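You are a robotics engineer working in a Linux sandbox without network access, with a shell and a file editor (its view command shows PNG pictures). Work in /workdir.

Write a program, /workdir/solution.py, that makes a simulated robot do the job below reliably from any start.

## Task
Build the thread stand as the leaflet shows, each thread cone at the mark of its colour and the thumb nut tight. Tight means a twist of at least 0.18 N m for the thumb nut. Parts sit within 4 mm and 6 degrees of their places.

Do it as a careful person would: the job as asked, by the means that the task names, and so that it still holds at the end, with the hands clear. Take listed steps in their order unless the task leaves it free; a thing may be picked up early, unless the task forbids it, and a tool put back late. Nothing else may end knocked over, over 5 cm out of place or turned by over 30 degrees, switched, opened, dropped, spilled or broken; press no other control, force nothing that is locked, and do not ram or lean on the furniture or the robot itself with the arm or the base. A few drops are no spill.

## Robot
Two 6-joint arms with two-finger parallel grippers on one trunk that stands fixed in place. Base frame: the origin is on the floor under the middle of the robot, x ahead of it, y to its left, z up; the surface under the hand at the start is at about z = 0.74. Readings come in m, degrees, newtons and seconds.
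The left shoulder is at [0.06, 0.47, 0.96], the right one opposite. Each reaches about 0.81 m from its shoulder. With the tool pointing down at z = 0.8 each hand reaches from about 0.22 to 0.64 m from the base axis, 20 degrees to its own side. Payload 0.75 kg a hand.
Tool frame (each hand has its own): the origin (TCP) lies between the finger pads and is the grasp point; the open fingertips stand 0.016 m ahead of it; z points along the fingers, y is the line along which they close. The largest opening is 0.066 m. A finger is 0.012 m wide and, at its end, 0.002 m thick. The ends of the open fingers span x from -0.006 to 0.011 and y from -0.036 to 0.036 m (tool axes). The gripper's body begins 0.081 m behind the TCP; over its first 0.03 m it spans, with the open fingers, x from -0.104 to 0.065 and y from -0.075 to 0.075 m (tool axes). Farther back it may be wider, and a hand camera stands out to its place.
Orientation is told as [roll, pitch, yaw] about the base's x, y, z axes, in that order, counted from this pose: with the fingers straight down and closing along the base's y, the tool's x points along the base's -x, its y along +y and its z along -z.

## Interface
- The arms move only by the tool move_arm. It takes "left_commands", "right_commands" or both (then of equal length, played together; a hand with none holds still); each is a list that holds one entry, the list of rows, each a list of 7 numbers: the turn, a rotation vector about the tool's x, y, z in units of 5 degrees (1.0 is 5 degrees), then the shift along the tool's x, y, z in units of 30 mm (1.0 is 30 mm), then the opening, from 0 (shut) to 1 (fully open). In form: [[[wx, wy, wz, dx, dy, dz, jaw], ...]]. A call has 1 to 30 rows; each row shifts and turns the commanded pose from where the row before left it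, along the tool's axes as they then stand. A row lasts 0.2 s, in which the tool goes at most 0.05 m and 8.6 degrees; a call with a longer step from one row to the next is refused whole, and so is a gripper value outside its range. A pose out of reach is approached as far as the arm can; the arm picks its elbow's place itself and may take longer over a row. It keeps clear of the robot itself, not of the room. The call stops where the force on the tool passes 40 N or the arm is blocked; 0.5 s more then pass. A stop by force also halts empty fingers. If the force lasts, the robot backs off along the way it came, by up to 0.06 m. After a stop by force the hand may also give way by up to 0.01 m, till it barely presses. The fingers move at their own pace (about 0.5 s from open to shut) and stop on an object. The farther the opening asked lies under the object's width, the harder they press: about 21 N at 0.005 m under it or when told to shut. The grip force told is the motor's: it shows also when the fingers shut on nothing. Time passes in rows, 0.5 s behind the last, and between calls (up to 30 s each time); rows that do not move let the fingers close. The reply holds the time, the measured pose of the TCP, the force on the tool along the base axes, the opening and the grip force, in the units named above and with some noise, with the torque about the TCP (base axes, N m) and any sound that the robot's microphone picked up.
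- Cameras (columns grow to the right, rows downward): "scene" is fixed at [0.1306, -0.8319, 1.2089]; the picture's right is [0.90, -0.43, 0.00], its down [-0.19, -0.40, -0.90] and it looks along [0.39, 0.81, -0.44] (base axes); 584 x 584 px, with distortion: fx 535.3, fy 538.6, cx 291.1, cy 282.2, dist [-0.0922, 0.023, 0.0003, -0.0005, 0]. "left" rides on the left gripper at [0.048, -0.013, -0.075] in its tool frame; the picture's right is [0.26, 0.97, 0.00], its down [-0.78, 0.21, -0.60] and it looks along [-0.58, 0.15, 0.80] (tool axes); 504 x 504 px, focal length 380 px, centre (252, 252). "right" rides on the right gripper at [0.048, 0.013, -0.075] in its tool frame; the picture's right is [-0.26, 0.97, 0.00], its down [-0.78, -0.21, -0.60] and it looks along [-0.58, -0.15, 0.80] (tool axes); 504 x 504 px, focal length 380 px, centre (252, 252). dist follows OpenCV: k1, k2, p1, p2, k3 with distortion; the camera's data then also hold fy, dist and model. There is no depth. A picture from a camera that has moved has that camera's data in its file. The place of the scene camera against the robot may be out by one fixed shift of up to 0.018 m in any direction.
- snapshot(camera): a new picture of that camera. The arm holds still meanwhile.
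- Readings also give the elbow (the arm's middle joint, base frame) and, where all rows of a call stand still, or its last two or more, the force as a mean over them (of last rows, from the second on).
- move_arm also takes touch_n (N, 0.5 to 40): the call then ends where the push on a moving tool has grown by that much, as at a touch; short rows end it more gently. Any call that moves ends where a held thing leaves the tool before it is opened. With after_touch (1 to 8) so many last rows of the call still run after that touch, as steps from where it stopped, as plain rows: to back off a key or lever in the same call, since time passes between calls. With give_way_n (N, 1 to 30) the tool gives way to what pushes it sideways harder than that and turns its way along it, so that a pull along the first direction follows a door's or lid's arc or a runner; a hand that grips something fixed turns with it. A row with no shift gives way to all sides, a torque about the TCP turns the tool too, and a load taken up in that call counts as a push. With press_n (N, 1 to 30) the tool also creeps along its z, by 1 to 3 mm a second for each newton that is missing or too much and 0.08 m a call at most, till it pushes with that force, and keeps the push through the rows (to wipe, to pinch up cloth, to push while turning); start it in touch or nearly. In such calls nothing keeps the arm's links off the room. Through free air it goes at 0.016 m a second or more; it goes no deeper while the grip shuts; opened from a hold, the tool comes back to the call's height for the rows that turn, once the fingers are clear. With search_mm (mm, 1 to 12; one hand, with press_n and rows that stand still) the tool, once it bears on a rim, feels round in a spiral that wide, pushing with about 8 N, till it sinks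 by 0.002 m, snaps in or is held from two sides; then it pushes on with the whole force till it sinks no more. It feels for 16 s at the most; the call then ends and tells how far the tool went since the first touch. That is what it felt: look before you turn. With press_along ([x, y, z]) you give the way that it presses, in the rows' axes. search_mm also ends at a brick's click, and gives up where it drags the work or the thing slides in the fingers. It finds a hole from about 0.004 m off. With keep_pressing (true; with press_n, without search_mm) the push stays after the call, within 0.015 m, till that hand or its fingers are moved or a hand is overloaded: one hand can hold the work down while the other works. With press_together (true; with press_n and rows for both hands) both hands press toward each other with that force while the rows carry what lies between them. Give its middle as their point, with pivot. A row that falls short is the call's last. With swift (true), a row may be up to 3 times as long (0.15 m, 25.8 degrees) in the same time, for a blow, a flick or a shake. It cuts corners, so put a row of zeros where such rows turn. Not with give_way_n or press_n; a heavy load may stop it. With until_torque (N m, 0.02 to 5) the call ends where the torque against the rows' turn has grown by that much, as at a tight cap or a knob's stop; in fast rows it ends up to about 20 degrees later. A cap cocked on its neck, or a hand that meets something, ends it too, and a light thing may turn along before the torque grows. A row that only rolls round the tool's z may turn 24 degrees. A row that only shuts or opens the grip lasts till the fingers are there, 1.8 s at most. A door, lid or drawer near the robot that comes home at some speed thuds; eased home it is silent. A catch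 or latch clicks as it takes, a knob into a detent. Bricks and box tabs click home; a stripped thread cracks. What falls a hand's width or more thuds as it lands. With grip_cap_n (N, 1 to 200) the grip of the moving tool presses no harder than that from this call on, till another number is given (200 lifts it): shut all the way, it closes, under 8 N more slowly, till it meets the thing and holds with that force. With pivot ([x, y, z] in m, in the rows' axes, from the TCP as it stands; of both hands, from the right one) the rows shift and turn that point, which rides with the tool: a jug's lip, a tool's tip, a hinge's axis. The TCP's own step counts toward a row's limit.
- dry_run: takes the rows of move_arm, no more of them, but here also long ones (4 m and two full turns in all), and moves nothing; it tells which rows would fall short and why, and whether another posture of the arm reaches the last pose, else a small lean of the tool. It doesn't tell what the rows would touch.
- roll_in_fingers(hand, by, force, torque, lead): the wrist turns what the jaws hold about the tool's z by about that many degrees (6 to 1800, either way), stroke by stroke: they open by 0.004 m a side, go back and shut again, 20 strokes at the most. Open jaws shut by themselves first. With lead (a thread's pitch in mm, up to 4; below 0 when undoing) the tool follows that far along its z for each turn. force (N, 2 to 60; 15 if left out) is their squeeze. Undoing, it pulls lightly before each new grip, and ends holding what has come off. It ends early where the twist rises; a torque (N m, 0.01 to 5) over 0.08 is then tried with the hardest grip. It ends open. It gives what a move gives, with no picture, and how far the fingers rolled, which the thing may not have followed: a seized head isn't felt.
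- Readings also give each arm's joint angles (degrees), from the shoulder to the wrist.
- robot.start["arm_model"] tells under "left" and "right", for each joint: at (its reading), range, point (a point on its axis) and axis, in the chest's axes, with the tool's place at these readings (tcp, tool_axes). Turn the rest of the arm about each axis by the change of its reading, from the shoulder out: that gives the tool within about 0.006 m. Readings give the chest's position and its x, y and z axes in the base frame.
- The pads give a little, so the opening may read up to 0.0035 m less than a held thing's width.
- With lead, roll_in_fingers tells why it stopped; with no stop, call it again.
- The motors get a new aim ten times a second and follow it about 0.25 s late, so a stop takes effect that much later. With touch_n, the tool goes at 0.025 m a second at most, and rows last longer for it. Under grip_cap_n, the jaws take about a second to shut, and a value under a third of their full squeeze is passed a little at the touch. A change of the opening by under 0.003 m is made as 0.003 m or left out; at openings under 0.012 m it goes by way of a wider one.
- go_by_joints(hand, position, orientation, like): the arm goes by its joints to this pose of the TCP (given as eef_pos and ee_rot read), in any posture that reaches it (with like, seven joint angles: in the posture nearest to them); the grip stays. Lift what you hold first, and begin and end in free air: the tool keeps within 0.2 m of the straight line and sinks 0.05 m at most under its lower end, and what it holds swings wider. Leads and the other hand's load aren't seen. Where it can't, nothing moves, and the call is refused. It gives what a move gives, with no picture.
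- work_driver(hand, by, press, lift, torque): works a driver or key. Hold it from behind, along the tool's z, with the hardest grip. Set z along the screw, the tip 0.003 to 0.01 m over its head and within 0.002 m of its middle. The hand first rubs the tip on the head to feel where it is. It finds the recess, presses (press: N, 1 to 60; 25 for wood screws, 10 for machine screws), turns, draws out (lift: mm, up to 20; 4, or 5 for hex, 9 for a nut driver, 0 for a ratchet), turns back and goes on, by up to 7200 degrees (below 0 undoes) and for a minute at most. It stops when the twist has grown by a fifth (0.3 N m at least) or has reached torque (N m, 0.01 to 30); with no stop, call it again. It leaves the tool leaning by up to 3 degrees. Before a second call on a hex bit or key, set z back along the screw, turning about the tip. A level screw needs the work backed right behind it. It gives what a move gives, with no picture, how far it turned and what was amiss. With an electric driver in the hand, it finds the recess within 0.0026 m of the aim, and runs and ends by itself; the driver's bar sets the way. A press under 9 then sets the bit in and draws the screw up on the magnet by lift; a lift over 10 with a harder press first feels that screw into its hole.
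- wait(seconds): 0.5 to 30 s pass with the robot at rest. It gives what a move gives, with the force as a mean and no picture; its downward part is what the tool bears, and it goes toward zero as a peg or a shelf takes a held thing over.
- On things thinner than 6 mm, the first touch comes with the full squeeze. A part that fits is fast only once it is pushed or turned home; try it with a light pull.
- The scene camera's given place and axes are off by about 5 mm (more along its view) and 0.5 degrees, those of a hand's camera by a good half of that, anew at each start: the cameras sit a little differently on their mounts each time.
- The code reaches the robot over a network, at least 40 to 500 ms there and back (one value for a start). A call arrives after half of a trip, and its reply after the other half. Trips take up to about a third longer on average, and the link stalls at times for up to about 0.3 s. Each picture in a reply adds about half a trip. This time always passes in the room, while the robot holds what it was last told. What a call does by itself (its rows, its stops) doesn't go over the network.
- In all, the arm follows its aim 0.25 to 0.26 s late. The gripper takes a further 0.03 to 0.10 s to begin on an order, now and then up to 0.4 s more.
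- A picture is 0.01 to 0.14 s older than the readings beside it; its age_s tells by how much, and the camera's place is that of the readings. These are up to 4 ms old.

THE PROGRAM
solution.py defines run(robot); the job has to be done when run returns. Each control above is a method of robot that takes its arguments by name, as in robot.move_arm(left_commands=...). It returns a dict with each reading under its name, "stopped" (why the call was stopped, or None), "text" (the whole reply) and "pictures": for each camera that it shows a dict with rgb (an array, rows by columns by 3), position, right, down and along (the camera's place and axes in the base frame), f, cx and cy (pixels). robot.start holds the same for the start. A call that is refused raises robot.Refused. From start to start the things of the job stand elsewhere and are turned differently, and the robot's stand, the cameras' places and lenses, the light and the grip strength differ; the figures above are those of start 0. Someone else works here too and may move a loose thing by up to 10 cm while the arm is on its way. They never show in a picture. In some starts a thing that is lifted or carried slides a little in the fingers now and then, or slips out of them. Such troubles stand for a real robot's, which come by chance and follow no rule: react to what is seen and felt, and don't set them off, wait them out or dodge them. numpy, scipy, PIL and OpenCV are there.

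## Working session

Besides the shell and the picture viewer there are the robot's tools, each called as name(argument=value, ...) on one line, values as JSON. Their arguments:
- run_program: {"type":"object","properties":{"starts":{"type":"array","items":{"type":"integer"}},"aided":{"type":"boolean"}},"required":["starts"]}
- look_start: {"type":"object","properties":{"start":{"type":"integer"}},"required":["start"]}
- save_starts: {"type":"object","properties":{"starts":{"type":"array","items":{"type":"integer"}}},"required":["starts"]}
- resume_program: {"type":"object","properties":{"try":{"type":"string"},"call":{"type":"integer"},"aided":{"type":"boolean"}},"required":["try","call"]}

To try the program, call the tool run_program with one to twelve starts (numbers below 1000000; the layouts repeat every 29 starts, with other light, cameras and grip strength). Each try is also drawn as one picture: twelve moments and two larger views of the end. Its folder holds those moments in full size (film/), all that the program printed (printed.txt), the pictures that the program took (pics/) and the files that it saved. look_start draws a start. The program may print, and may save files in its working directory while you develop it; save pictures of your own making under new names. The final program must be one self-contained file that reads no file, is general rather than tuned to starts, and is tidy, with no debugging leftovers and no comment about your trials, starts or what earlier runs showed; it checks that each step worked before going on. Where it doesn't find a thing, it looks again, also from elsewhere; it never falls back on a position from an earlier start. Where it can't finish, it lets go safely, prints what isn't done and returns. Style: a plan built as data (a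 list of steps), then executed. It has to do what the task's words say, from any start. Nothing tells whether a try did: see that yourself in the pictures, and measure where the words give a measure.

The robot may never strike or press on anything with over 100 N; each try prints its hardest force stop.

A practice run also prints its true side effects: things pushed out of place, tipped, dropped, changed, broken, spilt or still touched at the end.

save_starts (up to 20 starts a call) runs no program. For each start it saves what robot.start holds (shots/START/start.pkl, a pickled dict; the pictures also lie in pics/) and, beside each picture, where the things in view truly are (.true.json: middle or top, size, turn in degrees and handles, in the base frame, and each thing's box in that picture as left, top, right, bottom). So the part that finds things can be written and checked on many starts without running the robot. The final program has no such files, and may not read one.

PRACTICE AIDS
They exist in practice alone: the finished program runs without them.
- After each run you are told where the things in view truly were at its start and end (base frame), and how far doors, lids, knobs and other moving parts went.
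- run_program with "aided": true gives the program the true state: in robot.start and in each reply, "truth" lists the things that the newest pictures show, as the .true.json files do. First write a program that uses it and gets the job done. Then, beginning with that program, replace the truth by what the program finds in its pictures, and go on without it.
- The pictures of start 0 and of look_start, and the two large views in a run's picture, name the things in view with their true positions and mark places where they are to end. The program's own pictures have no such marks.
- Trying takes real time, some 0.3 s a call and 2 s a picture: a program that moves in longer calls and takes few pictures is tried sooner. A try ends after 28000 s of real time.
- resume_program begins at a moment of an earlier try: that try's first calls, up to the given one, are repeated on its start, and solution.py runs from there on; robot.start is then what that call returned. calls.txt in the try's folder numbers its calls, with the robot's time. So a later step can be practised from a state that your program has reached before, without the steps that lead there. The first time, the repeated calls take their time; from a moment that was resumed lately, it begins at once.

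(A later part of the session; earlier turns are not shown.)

```bash
cd /workdir && ls && wc -l src/*.py
```

```text
a.txt
an3.py
b.txt
ba0.py
dev.py
e1.py
e10.py
e11.py
e12.py
e13.py
e14.py
e15.py
e16.py
e17.py
e18.py
e19.py
e2.py
e20.py
e21.py
e3.py
e4.py
e5.py
e6.py
e7.py
e8.py
e9.py
ev.sh
fing.py
fn.sh
full.py
kin.py
lg.sh
mem.log
mk.py
mock.py
mont.py
p1.py
p10.py
p11.py
p12.py
p13.py
p14.py
p15.py
p16.py
p17.py
p18.py
p19.py
p2.py
p20.py
p21.py
p22.py
p3.py
p4.py
p5.py
p6.py
p7.py
p8.py
p9.py
pics
rec.py
runs
shots
solution.py
src
src_027
src_031
src_033
start0
stats.py
t1.py
t10.py
t11.py
t12.py
t13.py
t14.py
t15.py
t16.py
t17.py
t18.py
t19.py
t2.py
t20.py
t21.py
t22.py
t23.py
t24.py
t25.py
t26.py
t27.py
t28.py
t29.py
t3.py
t30.py
t31.py
t32.py
t33.py
t34.py
t35.py
t36.py
t37.py
t38.py
t39.py
t4.py
t40.py
t41.py
t42.py
t43.py
t44.py
t45.py
t46.py
t47.py
t48.py
t49.py
t5.py
t6.py
t7.py
t8.py
t9.py
top.py
v
w0.pkl
w13.pkl
w20.pkl
w27.pkl
xlib.py
   110 src/10_geom.py
   131 src/15_kin.py
   127 src/20_shape.py
   139 src/25_parts.py
   227 src/30_view.py
   121 src/40_calib.py
   184 src/45_arm.py
   151 src/50_world.py
   174 src/60_find.py
   268 src/65_watch.py
   172 src/70_grasp.py
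   218 src/80_work.py
   139 src/85_drag.py
   199 src/87_fit.py
    71 src/90_plan.py
  2431 total
```

```bash
cd /workdir && cat src/10_geom.py src/15_kin.py src/20_shape.py src/25_parts.py
```

```text
from collections import namedtuple
from contextlib import suppress
from copy import copy
from dataclasses import dataclass
from itertools import islice, permutations, product
from operator import itemgetter

import cv2
import numpy as np
from scipy.spatial import ConvexHull
from scipy.spatial.transform import Rotation

# ------------------------------------------------------------------ geometry

MM, DEG = 1e-3, np.pi / 180
UP = np.array([0.0, 0.0, 1.0])
TABLE, TABLE_SIZE = 0.74, np.array([0.545, 1.2])
FINGERS_DOWN = np.diag([-1.0, 1.0, -1.0])
norm, inv, first = np.linalg.norm, np.linalg.inv, itemgetter(0)


def unit(v):
    return v / np.maximum(norm(v, axis=-1, keepdims=True), 1e-12)


def turn(vector):
    return cv2.Rodrigues(np.array(vector, float))[0]


def turn_of(R):
    return Rotation.from_matrix(R).as_rotvec()


def rot_y(a):
    c, s = np.cos(a), np.sin(a)
    return np.array([[c, 0, s], [0, 1, 0], [-s, 0, c]])


def rot_z(a):
    c, s = np.cos(a), np.sin(a)
    return np.array([[c, -s, 0], [s, c, 0], [0, 0, 1]])


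def frame(p=(0, 0, 0), R=np.eye(3)):
    T = np.eye(4)
    T[:3, :3], T[:3, 3] = R, p
    return T


def carry(T, points):
    return np.asarray(points) @ T[:3, :3].T + T[:3, 3]


def carry_balls(T, balls):
    return np.c_[carry(T, balls[:, :3]), balls[:, 3]]


def nudged(T, x):
    """T shifted by x[:3] and turned about its own origin by x[3:], in the outer axes."""
    return frame(T[:3, 3] + x[:3], turn(x[3:6]) @ T[:3, :3])


def gap(A, B):
    """The nudge that takes A to B."""
    return np.r_[B[:3, 3] - A[:3, 3], turn_of(B[:3, :3] @ A[:3, :3].T)]


def apart(A, B):
    """How unlike two poses are, in metres."""
    return norm(gap(A, B) * [1, 1, 1, 0.1, 0.1, 0.1])


def raised(T, height):
    return frame(T[:3, 3] + UP * height, T[:3, :3])


def yaw_of(T):
    return np.arctan2(-T[0, 1], T[1, 1])


def levelled(T, z=TABLE):
    return frame([*T[:2, 3], z], rot_z(yaw_of(T)))


def laid(p, axis):
    """A pose at p whose z runs along an axis and whose y is level."""
    return frame(p, rot_z(np.arctan2(axis[1], axis[0])) @ rot_y(np.arccos(unit(axis)[2])))


def cells(xs, ys, z):
    return np.stack(np.broadcast_arrays(xs[:, None], ys, z), -1).reshape(-1, 3)


def wrap(a, period=2 * np.pi):
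    return (a + period / 2) % period - period / 2


def skew(v):
    return np.array([[0, -v[2], v[1]], [v[2], 0, -v[0]], [-v[1], v[0], 0]])


def lever(arm):
    """Maps a nudge at one point to the nudge at a point `arm` away from it."""
    return np.block([[np.eye(3), -skew(arm)], [np.zeros((3, 3)), np.eye(3)]])


def spread(xy, z, lean, yaw):
    """Covariance of a pose from its deviations in mm and degrees."""
    return np.diag(np.array([xy * MM, xy * MM, z * MM, lean * DEG, lean * DEG, yaw * DEG]) ** 2)


# ------------------------------------------------------------------ the robot's build

SIDE = {'left': 1, 'right': -1}
LINKS = np.array([[0, 0, 0], [0.0596, 0, 0.3], [0, 0, 0.3], [0, 0, 0], [0, 0, 0.1997], [0, 0, 0]])
LIMITS = np.array([[-175, 175], [-104, 70], [2, 178], [-175, 175], [-105, 126], [-175, 175]]) * DEG
STIFFNESS = np.array([43.0, 265.0, 227.0, 10.0, 37.0, 10.0])      # N m a radian
PLAY = np.array([0.25, 0.5, 0.38, 0.1, 0.12, 0.18]) * DEG         # lag of each joint from friction
REACH = 0.594                                                     # shoulder to wrist
FULL_OPENING = 0.066
FOCAL, SIZE = 379.6, 504                                          # of the hands' cameras, in pixels
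PAD = np.array([2.0, 0.0, 8.0]) * MM                              # where a part's axis passes the pads
JOINT_LEVERS = np.array([0.5, 0.3, 0.25, 0.2, 0.2, 0.25])         # metres of way counted for a radian


def shoulder(hand):
    return np.array([0.06, 0.47 * SIDE[hand], 0.96])


def camera_mount(hand):
    s = SIDE[hand]
    axes = [[0.2556 * s, 0.9668, 0], [-0.776, 0.2052 * s, -0.5965], [-0.5767, 0.1525 * s, 0.8026]]
    return frame([0.048, -0.0128 * s, -0.075], Rotation.from_matrix(np.transpose(axes)).as_matrix())


def forward(hand, q):
    """The tool's pose, and each joint's place and axis."""
    p, R, places, axes = shoulder(hand), np.eye(3), [], []
    for i, (angle, link) in enumerate(zip(q, LINKS)):
        rolls = i in (0, 3, 5)
        places.append(p)
        axes.append(R[:, 2 if rolls else 1])
        R = R @ (rot_z(angle) if rolls else rot_y(angle))
        p = p + R @ link
    return frame(p, R), np.array(places), np.array(axes)


def jacobian(hand, q):
    T, places, axes = forward(hand, q)
    return np.c_[np.cross(axes, T[:3, 3] - places), axes].T


def wrist_of(hand, T):
    return T[:3, 3] - LINKS[4, 2] * T[:3, 2] - shoulder(hand)


def joints_for(hand, T):
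    w = wrist_of(hand, T)
    upper, lower, bend = norm(LINKS[1]), LINKS[2, 2], np.arctan2(LINKS[1, 0], LINKS[1, 2])
    elbow = np.arccos(np.clip((w @ w - upper ** 2 - lower ** 2) / (2 * upper * lower), -1, 1))
    q1 = np.arctan2(w[1], w[0])
    q2 = np.arctan2(norm(w[:2]), w[2]) - bend - np.arctan2(lower * np.sin(elbow), upper + lower * np.cos(elbow))
    M = (rot_z(q1) @ rot_y(q2 + elbow + bend)).T @ T[:3, :3]
    return np.array([q1, q2, elbow + bend, np.arctan2(M[1, 2], M[0, 2]),
                     np.arccos(np.clip(M[2, 2], -1, 1)), np.arctan2(M[2, 1], -M[2, 0])])


def read_pose(reply, hand):
    R = Rotation.from_euler('xyz', reply[hand + '_ee_rot'], degrees=True).as_matrix()
    return frame(reply[hand + '_eef_pos'], R @ FINGERS_DOWN)


def finger_hulls(width):
    """Corners of the convex pieces of both fingers, in the tool's frame."""
    wedge = [(x, y, 16) for x in (-1.6, 8.2) for y in (0, 1.9)]
    wedge += [(x, y, -50) for x in (-25.2, 22.2) for y in (6.4, 28.6)]
    heel = [(x, y, z) for y in (8, 23.3)
            for x, z in ((29.8, -50.5), (30.9, -58), (28.9, -61), (0, -80), (0, -45))]
    return [(np.array(hull) * MM + [0, width / 2, 0]) * [1, side, 1]
            for side in (1, -1) for hull in (wedge, heel)]


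def finger_mask(mount, width):
    """The pixels of a hand's picture that its fingers cover, with a margin."""
    mask = np.zeros((SIZE, SIZE), np.uint8)
    for hull in finger_hulls(width):
        q = carry(inv(mount), hull)
        uv = q[:, :2] / np.maximum(q[:, 2:], 3 * MM) * FOCAL + (SIZE - 1) / 2
        cv2.fillConvexPoly(mask, cv2.convexHull(np.int32(np.round(uv))), 1)
    return cv2.dilate(mask, cv2.getStructuringElement(cv2.MORPH_ELLIPSE, (11, 11))) > 0


def weight_torques(hand, q):
    """What the links' weight does to each joint, N m."""
    T, places, axes = forward(hand, q)
    centres = [(places[1] + places[2]) / 2, (places[2] + places[4]) / 2, places[4] + 0.07 * T[:3, 2]]
    torques = np.zeros(6)
    for centre, weight, last in zip(centres, (5.0, 5.0, 5.5), (1, 2, 4)):
        moments = np.cross(centre - places[:last + 1], -weight * UP)
        torques[:last + 1] += (moments * axes[:last + 1]).sum(1)
    return torques


def tool_pose(p, azimuth, tilt):
    """The tool at p, its fingers leaning from straight down by `tilt` toward `azimuth`."""
    return frame(p, rot_z(azimuth) @ rot_y(-tilt) @ FINGERS_DOWN)


def bearing(hand, p):
    return np.arctan2(*(p - shoulder(hand))[1::-1])


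def in_range(q, margin):
    return (q > LIMITS[:, 0] + margin).all() and (q < LIMITS[:, 1] - margin).all() and q[4] > 2.3 * margin


def reachable(hand, T, slack=0):
    """Joint angles for a pose that the arm takes with some ease (or, with a slack of 1, just takes), else None."""
    if norm(wrist_of(hand, T)) > REACH + 6 * MM * slack:
        return None
    q = joints_for(hand, T)
    return q if in_range(q, (6 - 3 * slack) * DEG) and abs(q[3]) < (80 + 10 * slack) * DEG else None


def body_balls(width):
    """Balls (x, y, z, radius) that fill the gripper with a little to spare, in the tool's frame."""
    balls = []
    for wedge in finger_hulls(width)[::2]:
        balls += [(*(a + (b - a) * t), 0.002 + 0.003 * t) for a, b in zip(wedge[:4], wedge[4:])
                  for t in (0, 0.12, 0.25, 0.4, 0.6, 0.8, 1, 1.25)]
    balls += [(x, y, -0.093, 0.017) for x in (-0.008, 0.018) for y in np.linspace(-0.063, 0.063, 7)]
    balls += [(0.051, y, -0.085, 0.02) for y in (-0.014, 0.014)]
    balls += [(x, y, -0.115, 0.028) for x in (-0.05, -0.083) for y in (-0.012, 0.012)]
    return np.array(balls + [(0, 0, z, 0.045) for z in (-0.13, -0.165, -0.2)])


def arm_balls(hand, q, tool_balls):
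    T, places, _ = forward(hand, q)
    forearm = places[4] + np.linspace(0.15, 1, 6)[:, None] * (places[2] - places[4])
    return np.r_[carry_balls(T, tool_balls), np.c_[forearm, np.full(6, 0.045)]]


# ------------------------------------------------------------------ edge models

def circle(radius, z, x=0.0, y=0.0, n=32):
    a = (np.arange(n) + 0.5) * 2 * np.pi / n
    return np.c_[x + radius * np.cos(a), y + radius * np.sin(a), np.full(n, z)]


def oblong(dx, dy, z, x=0.0, y=0.0):
    return np.array([[x + a * dx / 2, y + b * dy / 2, z]
                     for a, b in ((1, 1), (-1, 1), (-1, -1), (1, -1))])


Solid = namedtuple('Solid', 'pose half round')


def box(least, most):
    least, most = np.array(least), np.array(most)
    return Solid(frame((least + most) / 2), (most - least) / 2, False)


def clearance(balls, solids):
    """For each ball (x, y, z, radius), the room between it and the nearest box or cylinder."""
    room = np.full(len(balls), 0.1)
    least, most = balls[:, :3].min(0) - 0.1, balls[:, :3].max(0) + 0.1
    for pose, half, round_ in solids:
        extent = abs(pose[:3, :3]) @ half
        if (pose[:3, 3] + extent > least).all() and (pose[:3, 3] - extent < most).all():
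            p = abs((balls[:, :3] - pose[:3, 3]) @ pose[:3, :3])
            d = np.c_[np.hypot(p[:, 0], p[:, 1]), p[:, 2]] - half[1:] if round_ else p - half
            room = np.minimum(room, norm(np.maximum(d, 0), axis=1) + np.minimum(d.max(1), 0) - balls[:, 3])
    return room


class Shape:
    """Points on the edges of a part, and the convex blocks that hide them; built in mm."""

    def __init__(self, pitch=2.0):
        self.pitch, self.blocks, self.solids = pitch, [], []
        self.data, self.paint = np.zeros((0, 18)), np.zeros(0, 'U8')

    def edge(self, a, b, face1, face2, out, paint, limb=False, sunk=0.0):
        n = max(1, round(norm(b - a) / self.pitch))
        points = a + (np.arange(n)[:, None] + 0.5) / n * (b - a)
        rest = np.r_[unit(b - a), face1, face2, out, limb, sunk * MM, norm(b - a) / n * MM]
        self.data = np.r_[self.data, np.c_[points * MM, np.tile(rest, (n, 1))]]
        self.paint = np.r_[self.paint, [paint] * n]

    def block(self, low, high, paint, edges='bst'):
        """A convex block between two outlines.

        `edges` names those that show: b(ottom), s(ide), t(op), or T for a rounded top edge.
        """
        low2, high2 = np.roll(low, -1, 0), np.roll(high, -1, 0)
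        sides = unit(np.cross(low2 - low, high - low))
        for i, side in enumerate(sides):
            if 'b' in edges:
                self.edge(low[i], low2[i], side, -UP, side - UP, paint)
            if 't' in edges.lower():
                self.edge(high[i], high2[i], side, UP, side + UP, paint, limb='T' in edges)
            if 's' in edges:
                self.edge(low[i], high[i], side, sides[i - 1], side + sides[i - 1], paint,
                          limb=len(low) > 8)
        faces = np.r_[sides, [UP, -UP]]
        self.blocks.append((faces, (faces * np.r_[low, high[:1], low[:1]]).sum(1) * MM))
        least, most = np.r_[low, high].min(0) * MM, np.r_[low, high].max(0) * MM
        self.solids.append(Solid(frame((least + most) / 2), (most - least) / 2, len(low) > 8))
        return self

    def hull(self, corners, paint):
        """A convex block around some corners, of which only the silhouette shows."""
        hull = ConvexHull(corners)
        faces = hull.equations[:, :3]
        for i, (ends, neighbours) in enumerate(zip(hull.simplices, hull.neighbors)):
            for k, j in enumerate(neighbours):
                if i < j and faces[i] @ faces[j] < 0.995:
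                    self.edge(*corners[np.delete(ends, k)], faces[i], faces[j], faces[i] + faces[j], paint, True)
        self.blocks.append((faces, -hull.equations[:, 3] * MM))
        return self

    def mark(self, outline, paint, inside=True, sunk=0.0):
        """An outline on an upward face, with `paint` inside it or around it."""
        for a, b in zip(outline, np.roll(outline, -1, 0)):
            out = unit(np.cross(b - a, UP)) * (1 if inside else -1)
            self.edge(a, b, UP, UP, out, paint, sunk=sunk)
        return self

    def add(self, other, pose):
        """Takes in another shape at a pose."""
        R, data = pose[:3, :3], other.data.copy()
        data[:, :15] = (data[:, :15].reshape(-1, 5, 3) @ R.T).reshape(-1, 15)
        data[:, :3] += pose[:3, 3]
        self.data, self.paint = np.r_[self.data, data], np.r_[self.paint, other.paint]
        self.blocks += [(faces @ R.T, offsets + faces @ R.T @ pose[:3, 3]) for faces, offsets in other.blocks]
        self.solids += other.solids_at(pose)
        return self

    def solids_at(self, pose):
        return [Solid(pose @ s.pose, s.half, s.round) for s in self.solids]

    def balls(self, radius=2 * MM):
        """Small balls over the part's edges, to test it against other things."""
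        points = self.data[:, :3]
        points = points[np.unique(np.round(points / (9 * MM)), axis=0, return_index=True)[1]]
        return np.c_[points, np.full(len(points), radius)]

    def hides(self, eye, points):
        ray = points - eye
        hidden = np.zeros(len(points), bool)
        least, most = self.data[:, :3].min(0), self.data[:, :3].max(0)
        near = norm(np.cross(unit(ray), (least + most) / 2 - eye), axis=1) < norm(most - least) / 2 + 0.01
        for faces, offsets in self.blocks if near.any() else ():
            rate = ray[near] @ faces.T
            t = (offsets - 0.1 * MM - faces @ eye) / np.where(abs(rate) < 1e-12, 1e-12, rate)
            enter = np.where(rate < 0, t, 0).max(1)
            leave = np.where(rate < 0, 1, t).min(1)
            hidden[near] |= enter < np.minimum(leave, 1)
        return hidden

    def seen_from(self, eye):
        """Indices of the edge points that an eye (in the part's frame) sees."""
        sight = unit(eye - self.data[:, :3])
        one, two = ((sight * self.data[:, i:i + 3]).sum(1) for i in (6, 9))
        shown = np.where(self.data[:, 15] > 0, one * two < 0, np.maximum(one, two) > 0.03)
        index = np.flatnonzero(shown)
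        return index[~self.hides(eye, self.data[index, :3] + self.data[index, 16:17] * UP)]


# ------------------------------------------------------------------ the parts (mm, z up from the foot)

COLOURS = ('blue', 'orange', 'red', 'green')
BOSSES = [(-12.0, 74.0 * (1.5 - i)) for i in range(4)]
BOSS_TOP, SOCKET, SOCKET_TOP = 31.8, (46.0, 0.0), 56.0
RACK_HOLES = [('pin', 97.5, 5.3), ('pin', 62.5, 5.3), ('pin', 27.5, 5.3), ('pin', -7.5, 5.3),
              ('upper mast', -47.5, 9.65), ('lower mast', -92.5, 12.7)]
RACK_FLOOR, GUIDE_BAR, LEAFLET_LEAN = 6.0, 9.9, 30 * DEG


def base_shape():
    shape = Shape(2.5).block(oblong(135, 299.5, 0), oblong(135, 299.5, 11), 'grey', 'T')
    shape.solids = [box((-0.0675, -0.15, -0.02), (0.0675, 0.15, 0.007))]      # fingertips may touch its top
    for x, y in BOSSES:
        shape.block(circle(11.95, 12, x, y), circle(11.95, BOSS_TOP, x, y), 'grey')
        shape.mark(circle(6.15, BOSS_TOP, x, y, 16), 'grey', inside=False)
        shape.mark(circle(4, BOSS_TOP - 1.8, x, y, 16), 'any', sunk=1.8)
        shape.mark(oblong(13.55, 57.7, 12, -55.1, y), 'white', inside=False)
    shape.block(oblong(30, 30, 12, *SOCKET), oblong(30, 30, SOCKET_TOP, *SOCKET), 'grey')
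    shape.mark(oblong(19.9, 19.9, SOCKET_TOP, *SOCKET), 'grey', inside=False)
    shape.mark(oblong(15.9, 15.9, SOCKET_TOP - 2, *SOCKET), 'any', sunk=2)
    return shape.mark(oblong(18.2, 290.2, 12, -55), 'white')


def rack_shape():
    shape = Shape(3).block(oblong(44, 235, 0), oblong(44, 235, 30), 'wood', 't')
    for _, y, radius in RACK_HOLES:
        shape.mark(circle(radius, 30, 0, y, 16), 'wood', inside=False)
    return shape


def rack_holes():
    """Each slender part's name and its pose in the rack."""
    return [(name, frame(np.array([0, y, RACK_FLOOR]) * MM)) for name, y, _ in RACK_HOLES]


def leaflet_shape():
    """A leaning board on the y axis, and the prop behind it."""
    board = Shape(6).block(oblong(0.4, 420.4, 0), oblong(0.4, 420.4, 300.3), 'white')
    shape = Shape().add(board, frame(5 * MM * UP, rot_y(LEAFLET_LEAN)))
    shape.solids += [box((x, -0.21, 0), (0.19, 0.21, x / np.tan(LEAFLET_LEAN))) for x in np.arange(0.005, 0.16, 0.029)]
    return shape


def pin_shape():
    shape = Shape(1.5).block(circle(4, 1, n=16), circle(4, 99, n=16), 'any', 'bsT')
    return shape.mark(circle(3, 100, n=12), 'any')


def plate_shape():
    shape = Shape().block(circle(28, 0.2), circle(28, 8), 'black', 'bsT')
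    return shape.mark(circle(25.55, 9), 'grey').mark(circle(7, 9, n=16), 'grey', inside=False)


def holder_shape():
    shape = Shape().block(circle(14.6, 0), circle(13, 29.5), 'white', 'bsT')
    shape.block(circle(13, 29.5), circle(9.1, 38), 'white', 'st')
    return shape.mark(circle(4.6, 38, n=16), 'white', inside=False)


def cone_shape(colour):
    shape = Shape(2.5).block(circle(19, 0), circle(19, 11), 'any', '')
    shape.block(circle(25.9, 11), circle(19.3, 96.8), colour, 'bsT')
    shape.block(circle(12, 100.4), circle(11.7, 110), 'white')
    return shape.mark(circle(8.85, 110), 'white', inside=False)


def lower_mast_shape():
    shape = Shape(1.5).block(oblong(15.5, 15.5, 0), oblong(15.5, 15.5, 95), 'any', 'bs')
    shape.block(oblong(21, 21, 95), oblong(21, 21, 135), 'black')
    return shape.mark(oblong(12, 12, 133.2), 'black', sunk=1.8)


def upper_mast_shape():
    shape = Shape(1.5).block(oblong(11.5, 11.5, 0), oblong(11.5, 11.5, 93), 'any', 'bs')
    shape.block(oblong(20, 20, 93), oblong(20, 20, 97), 'black')
    shape.block(oblong(11.5, 11.5, 97), oblong(11.5, 11.5, 119), 'any', 'bsT')
    return shape.block(circle(2.9, 119, n=16), circle(2.9, 132.6, n=16), 'any', 'sT')


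def guide_shape():
    shape = Shape(2.5).block(oblong(14.1, 244.2, 0, -58), oblong(14.1, 244.2, GUIDE_BAR, -58), 'white')
    shape.block(oblong(39, 13.8, 0, -31.5), oblong(39, 13.8, GUIDE_BAR, -31.5), 'white', 'bT')
    shape.block(oblong(24.2, 24.2, 0), oblong(24.2, 24.2, 22), 'white').mark(oblong(12, 12, 22), 'white', False)
    for _, y in BOSSES:
        shape.mark(circle(5.85, 10.1, -58, y, 16), 'white', inside=False)
    return shape


def nut_shape():
    shape = Shape(1.5).block(circle(7, 0), circle(7, 5.5), 'black', '')
    shape.block(circle(15.15, 5.5), circle(15.15, 14), 'black', 'bsT')
    return shape.mark(circle(3.1, 14.7, n=16), 'black', inside=False)


@dataclass
class Kind:
    name: str
    shape: Shape
    paint: str
    level: float             # a height at which it shows this paint
    turns: int = 0           # how many turns about its axis look alike; 0 for a round part
    count: int = 1
    grip: float = 0.0        # the height at which it is gripped
    width: float = 0.0       # its width there
    racked: bool = False     # whether it comes in the rack
    stands: bool = True      # whether it may be stood on the table
    tilt: float = 28.0       # how far the hand should lean at most while it fits the part

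    @property
    def top(self):
        return self.shape.data[:, 2].max()

    @property
    def rests(self):
        """Its poses on a level surface: upright if it stands, and lying along x if it can fall over."""
        rests, profile = [np.eye(4)] * self.stands, self.shape.data[:, [0, 2]]
        if self.top > np.ptp(profile[:, 0]):
            hull = ConvexHull(profile)
            longest = np.argmax(np.ptp(profile[hull.simplices, 1], axis=1) * hull.equations[:, 0])
            _, lean, offset = hull.equations[longest]
            rests.append(frame(-offset * UP, rot_y(np.pi / 2 + np.arcsin(lean))))
        return rests


KINDS = {kind.name: kind for kind in [
    Kind('base', base_shape(), 'grey', 6.5, turns=1),
    Kind('leaflet', leaflet_shape(), 'white', 3, turns=1),
    Kind('rack', rack_shape(), 'wood', 110, turns=1),
    Kind('pin', pin_shape(), 'grey', 98, count=4, grip=54, width=8, racked=True, stands=False),
    *[Kind(colour + ' cone', cone_shape(colour), colour, 60, grip=70, width=43, tilt=20) for colour in COLOURS],
    Kind('guide arm', guide_shape(), 'white', 9.5, turns=1, grip=11.5, width=24),
    Kind('plate', plate_shape(), 'grey', 7.5, count=4, grip=4, width=56),
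    Kind('holder', holder_shape(), 'white', 25, count=4, grip=17, width=27),
    Kind('lower mast', lower_mast_shape(), 'black', 128, turns=4, grip=116, width=21, racked=True),
    Kind('upper mast', upper_mast_shape(), 'black', 96, turns=4, grip=109, width=11.5, racked=True, stands=False),
    Kind('thumb nut', nut_shape(), 'black', 11, grip=12, width=30, tilt=10),
]}
```

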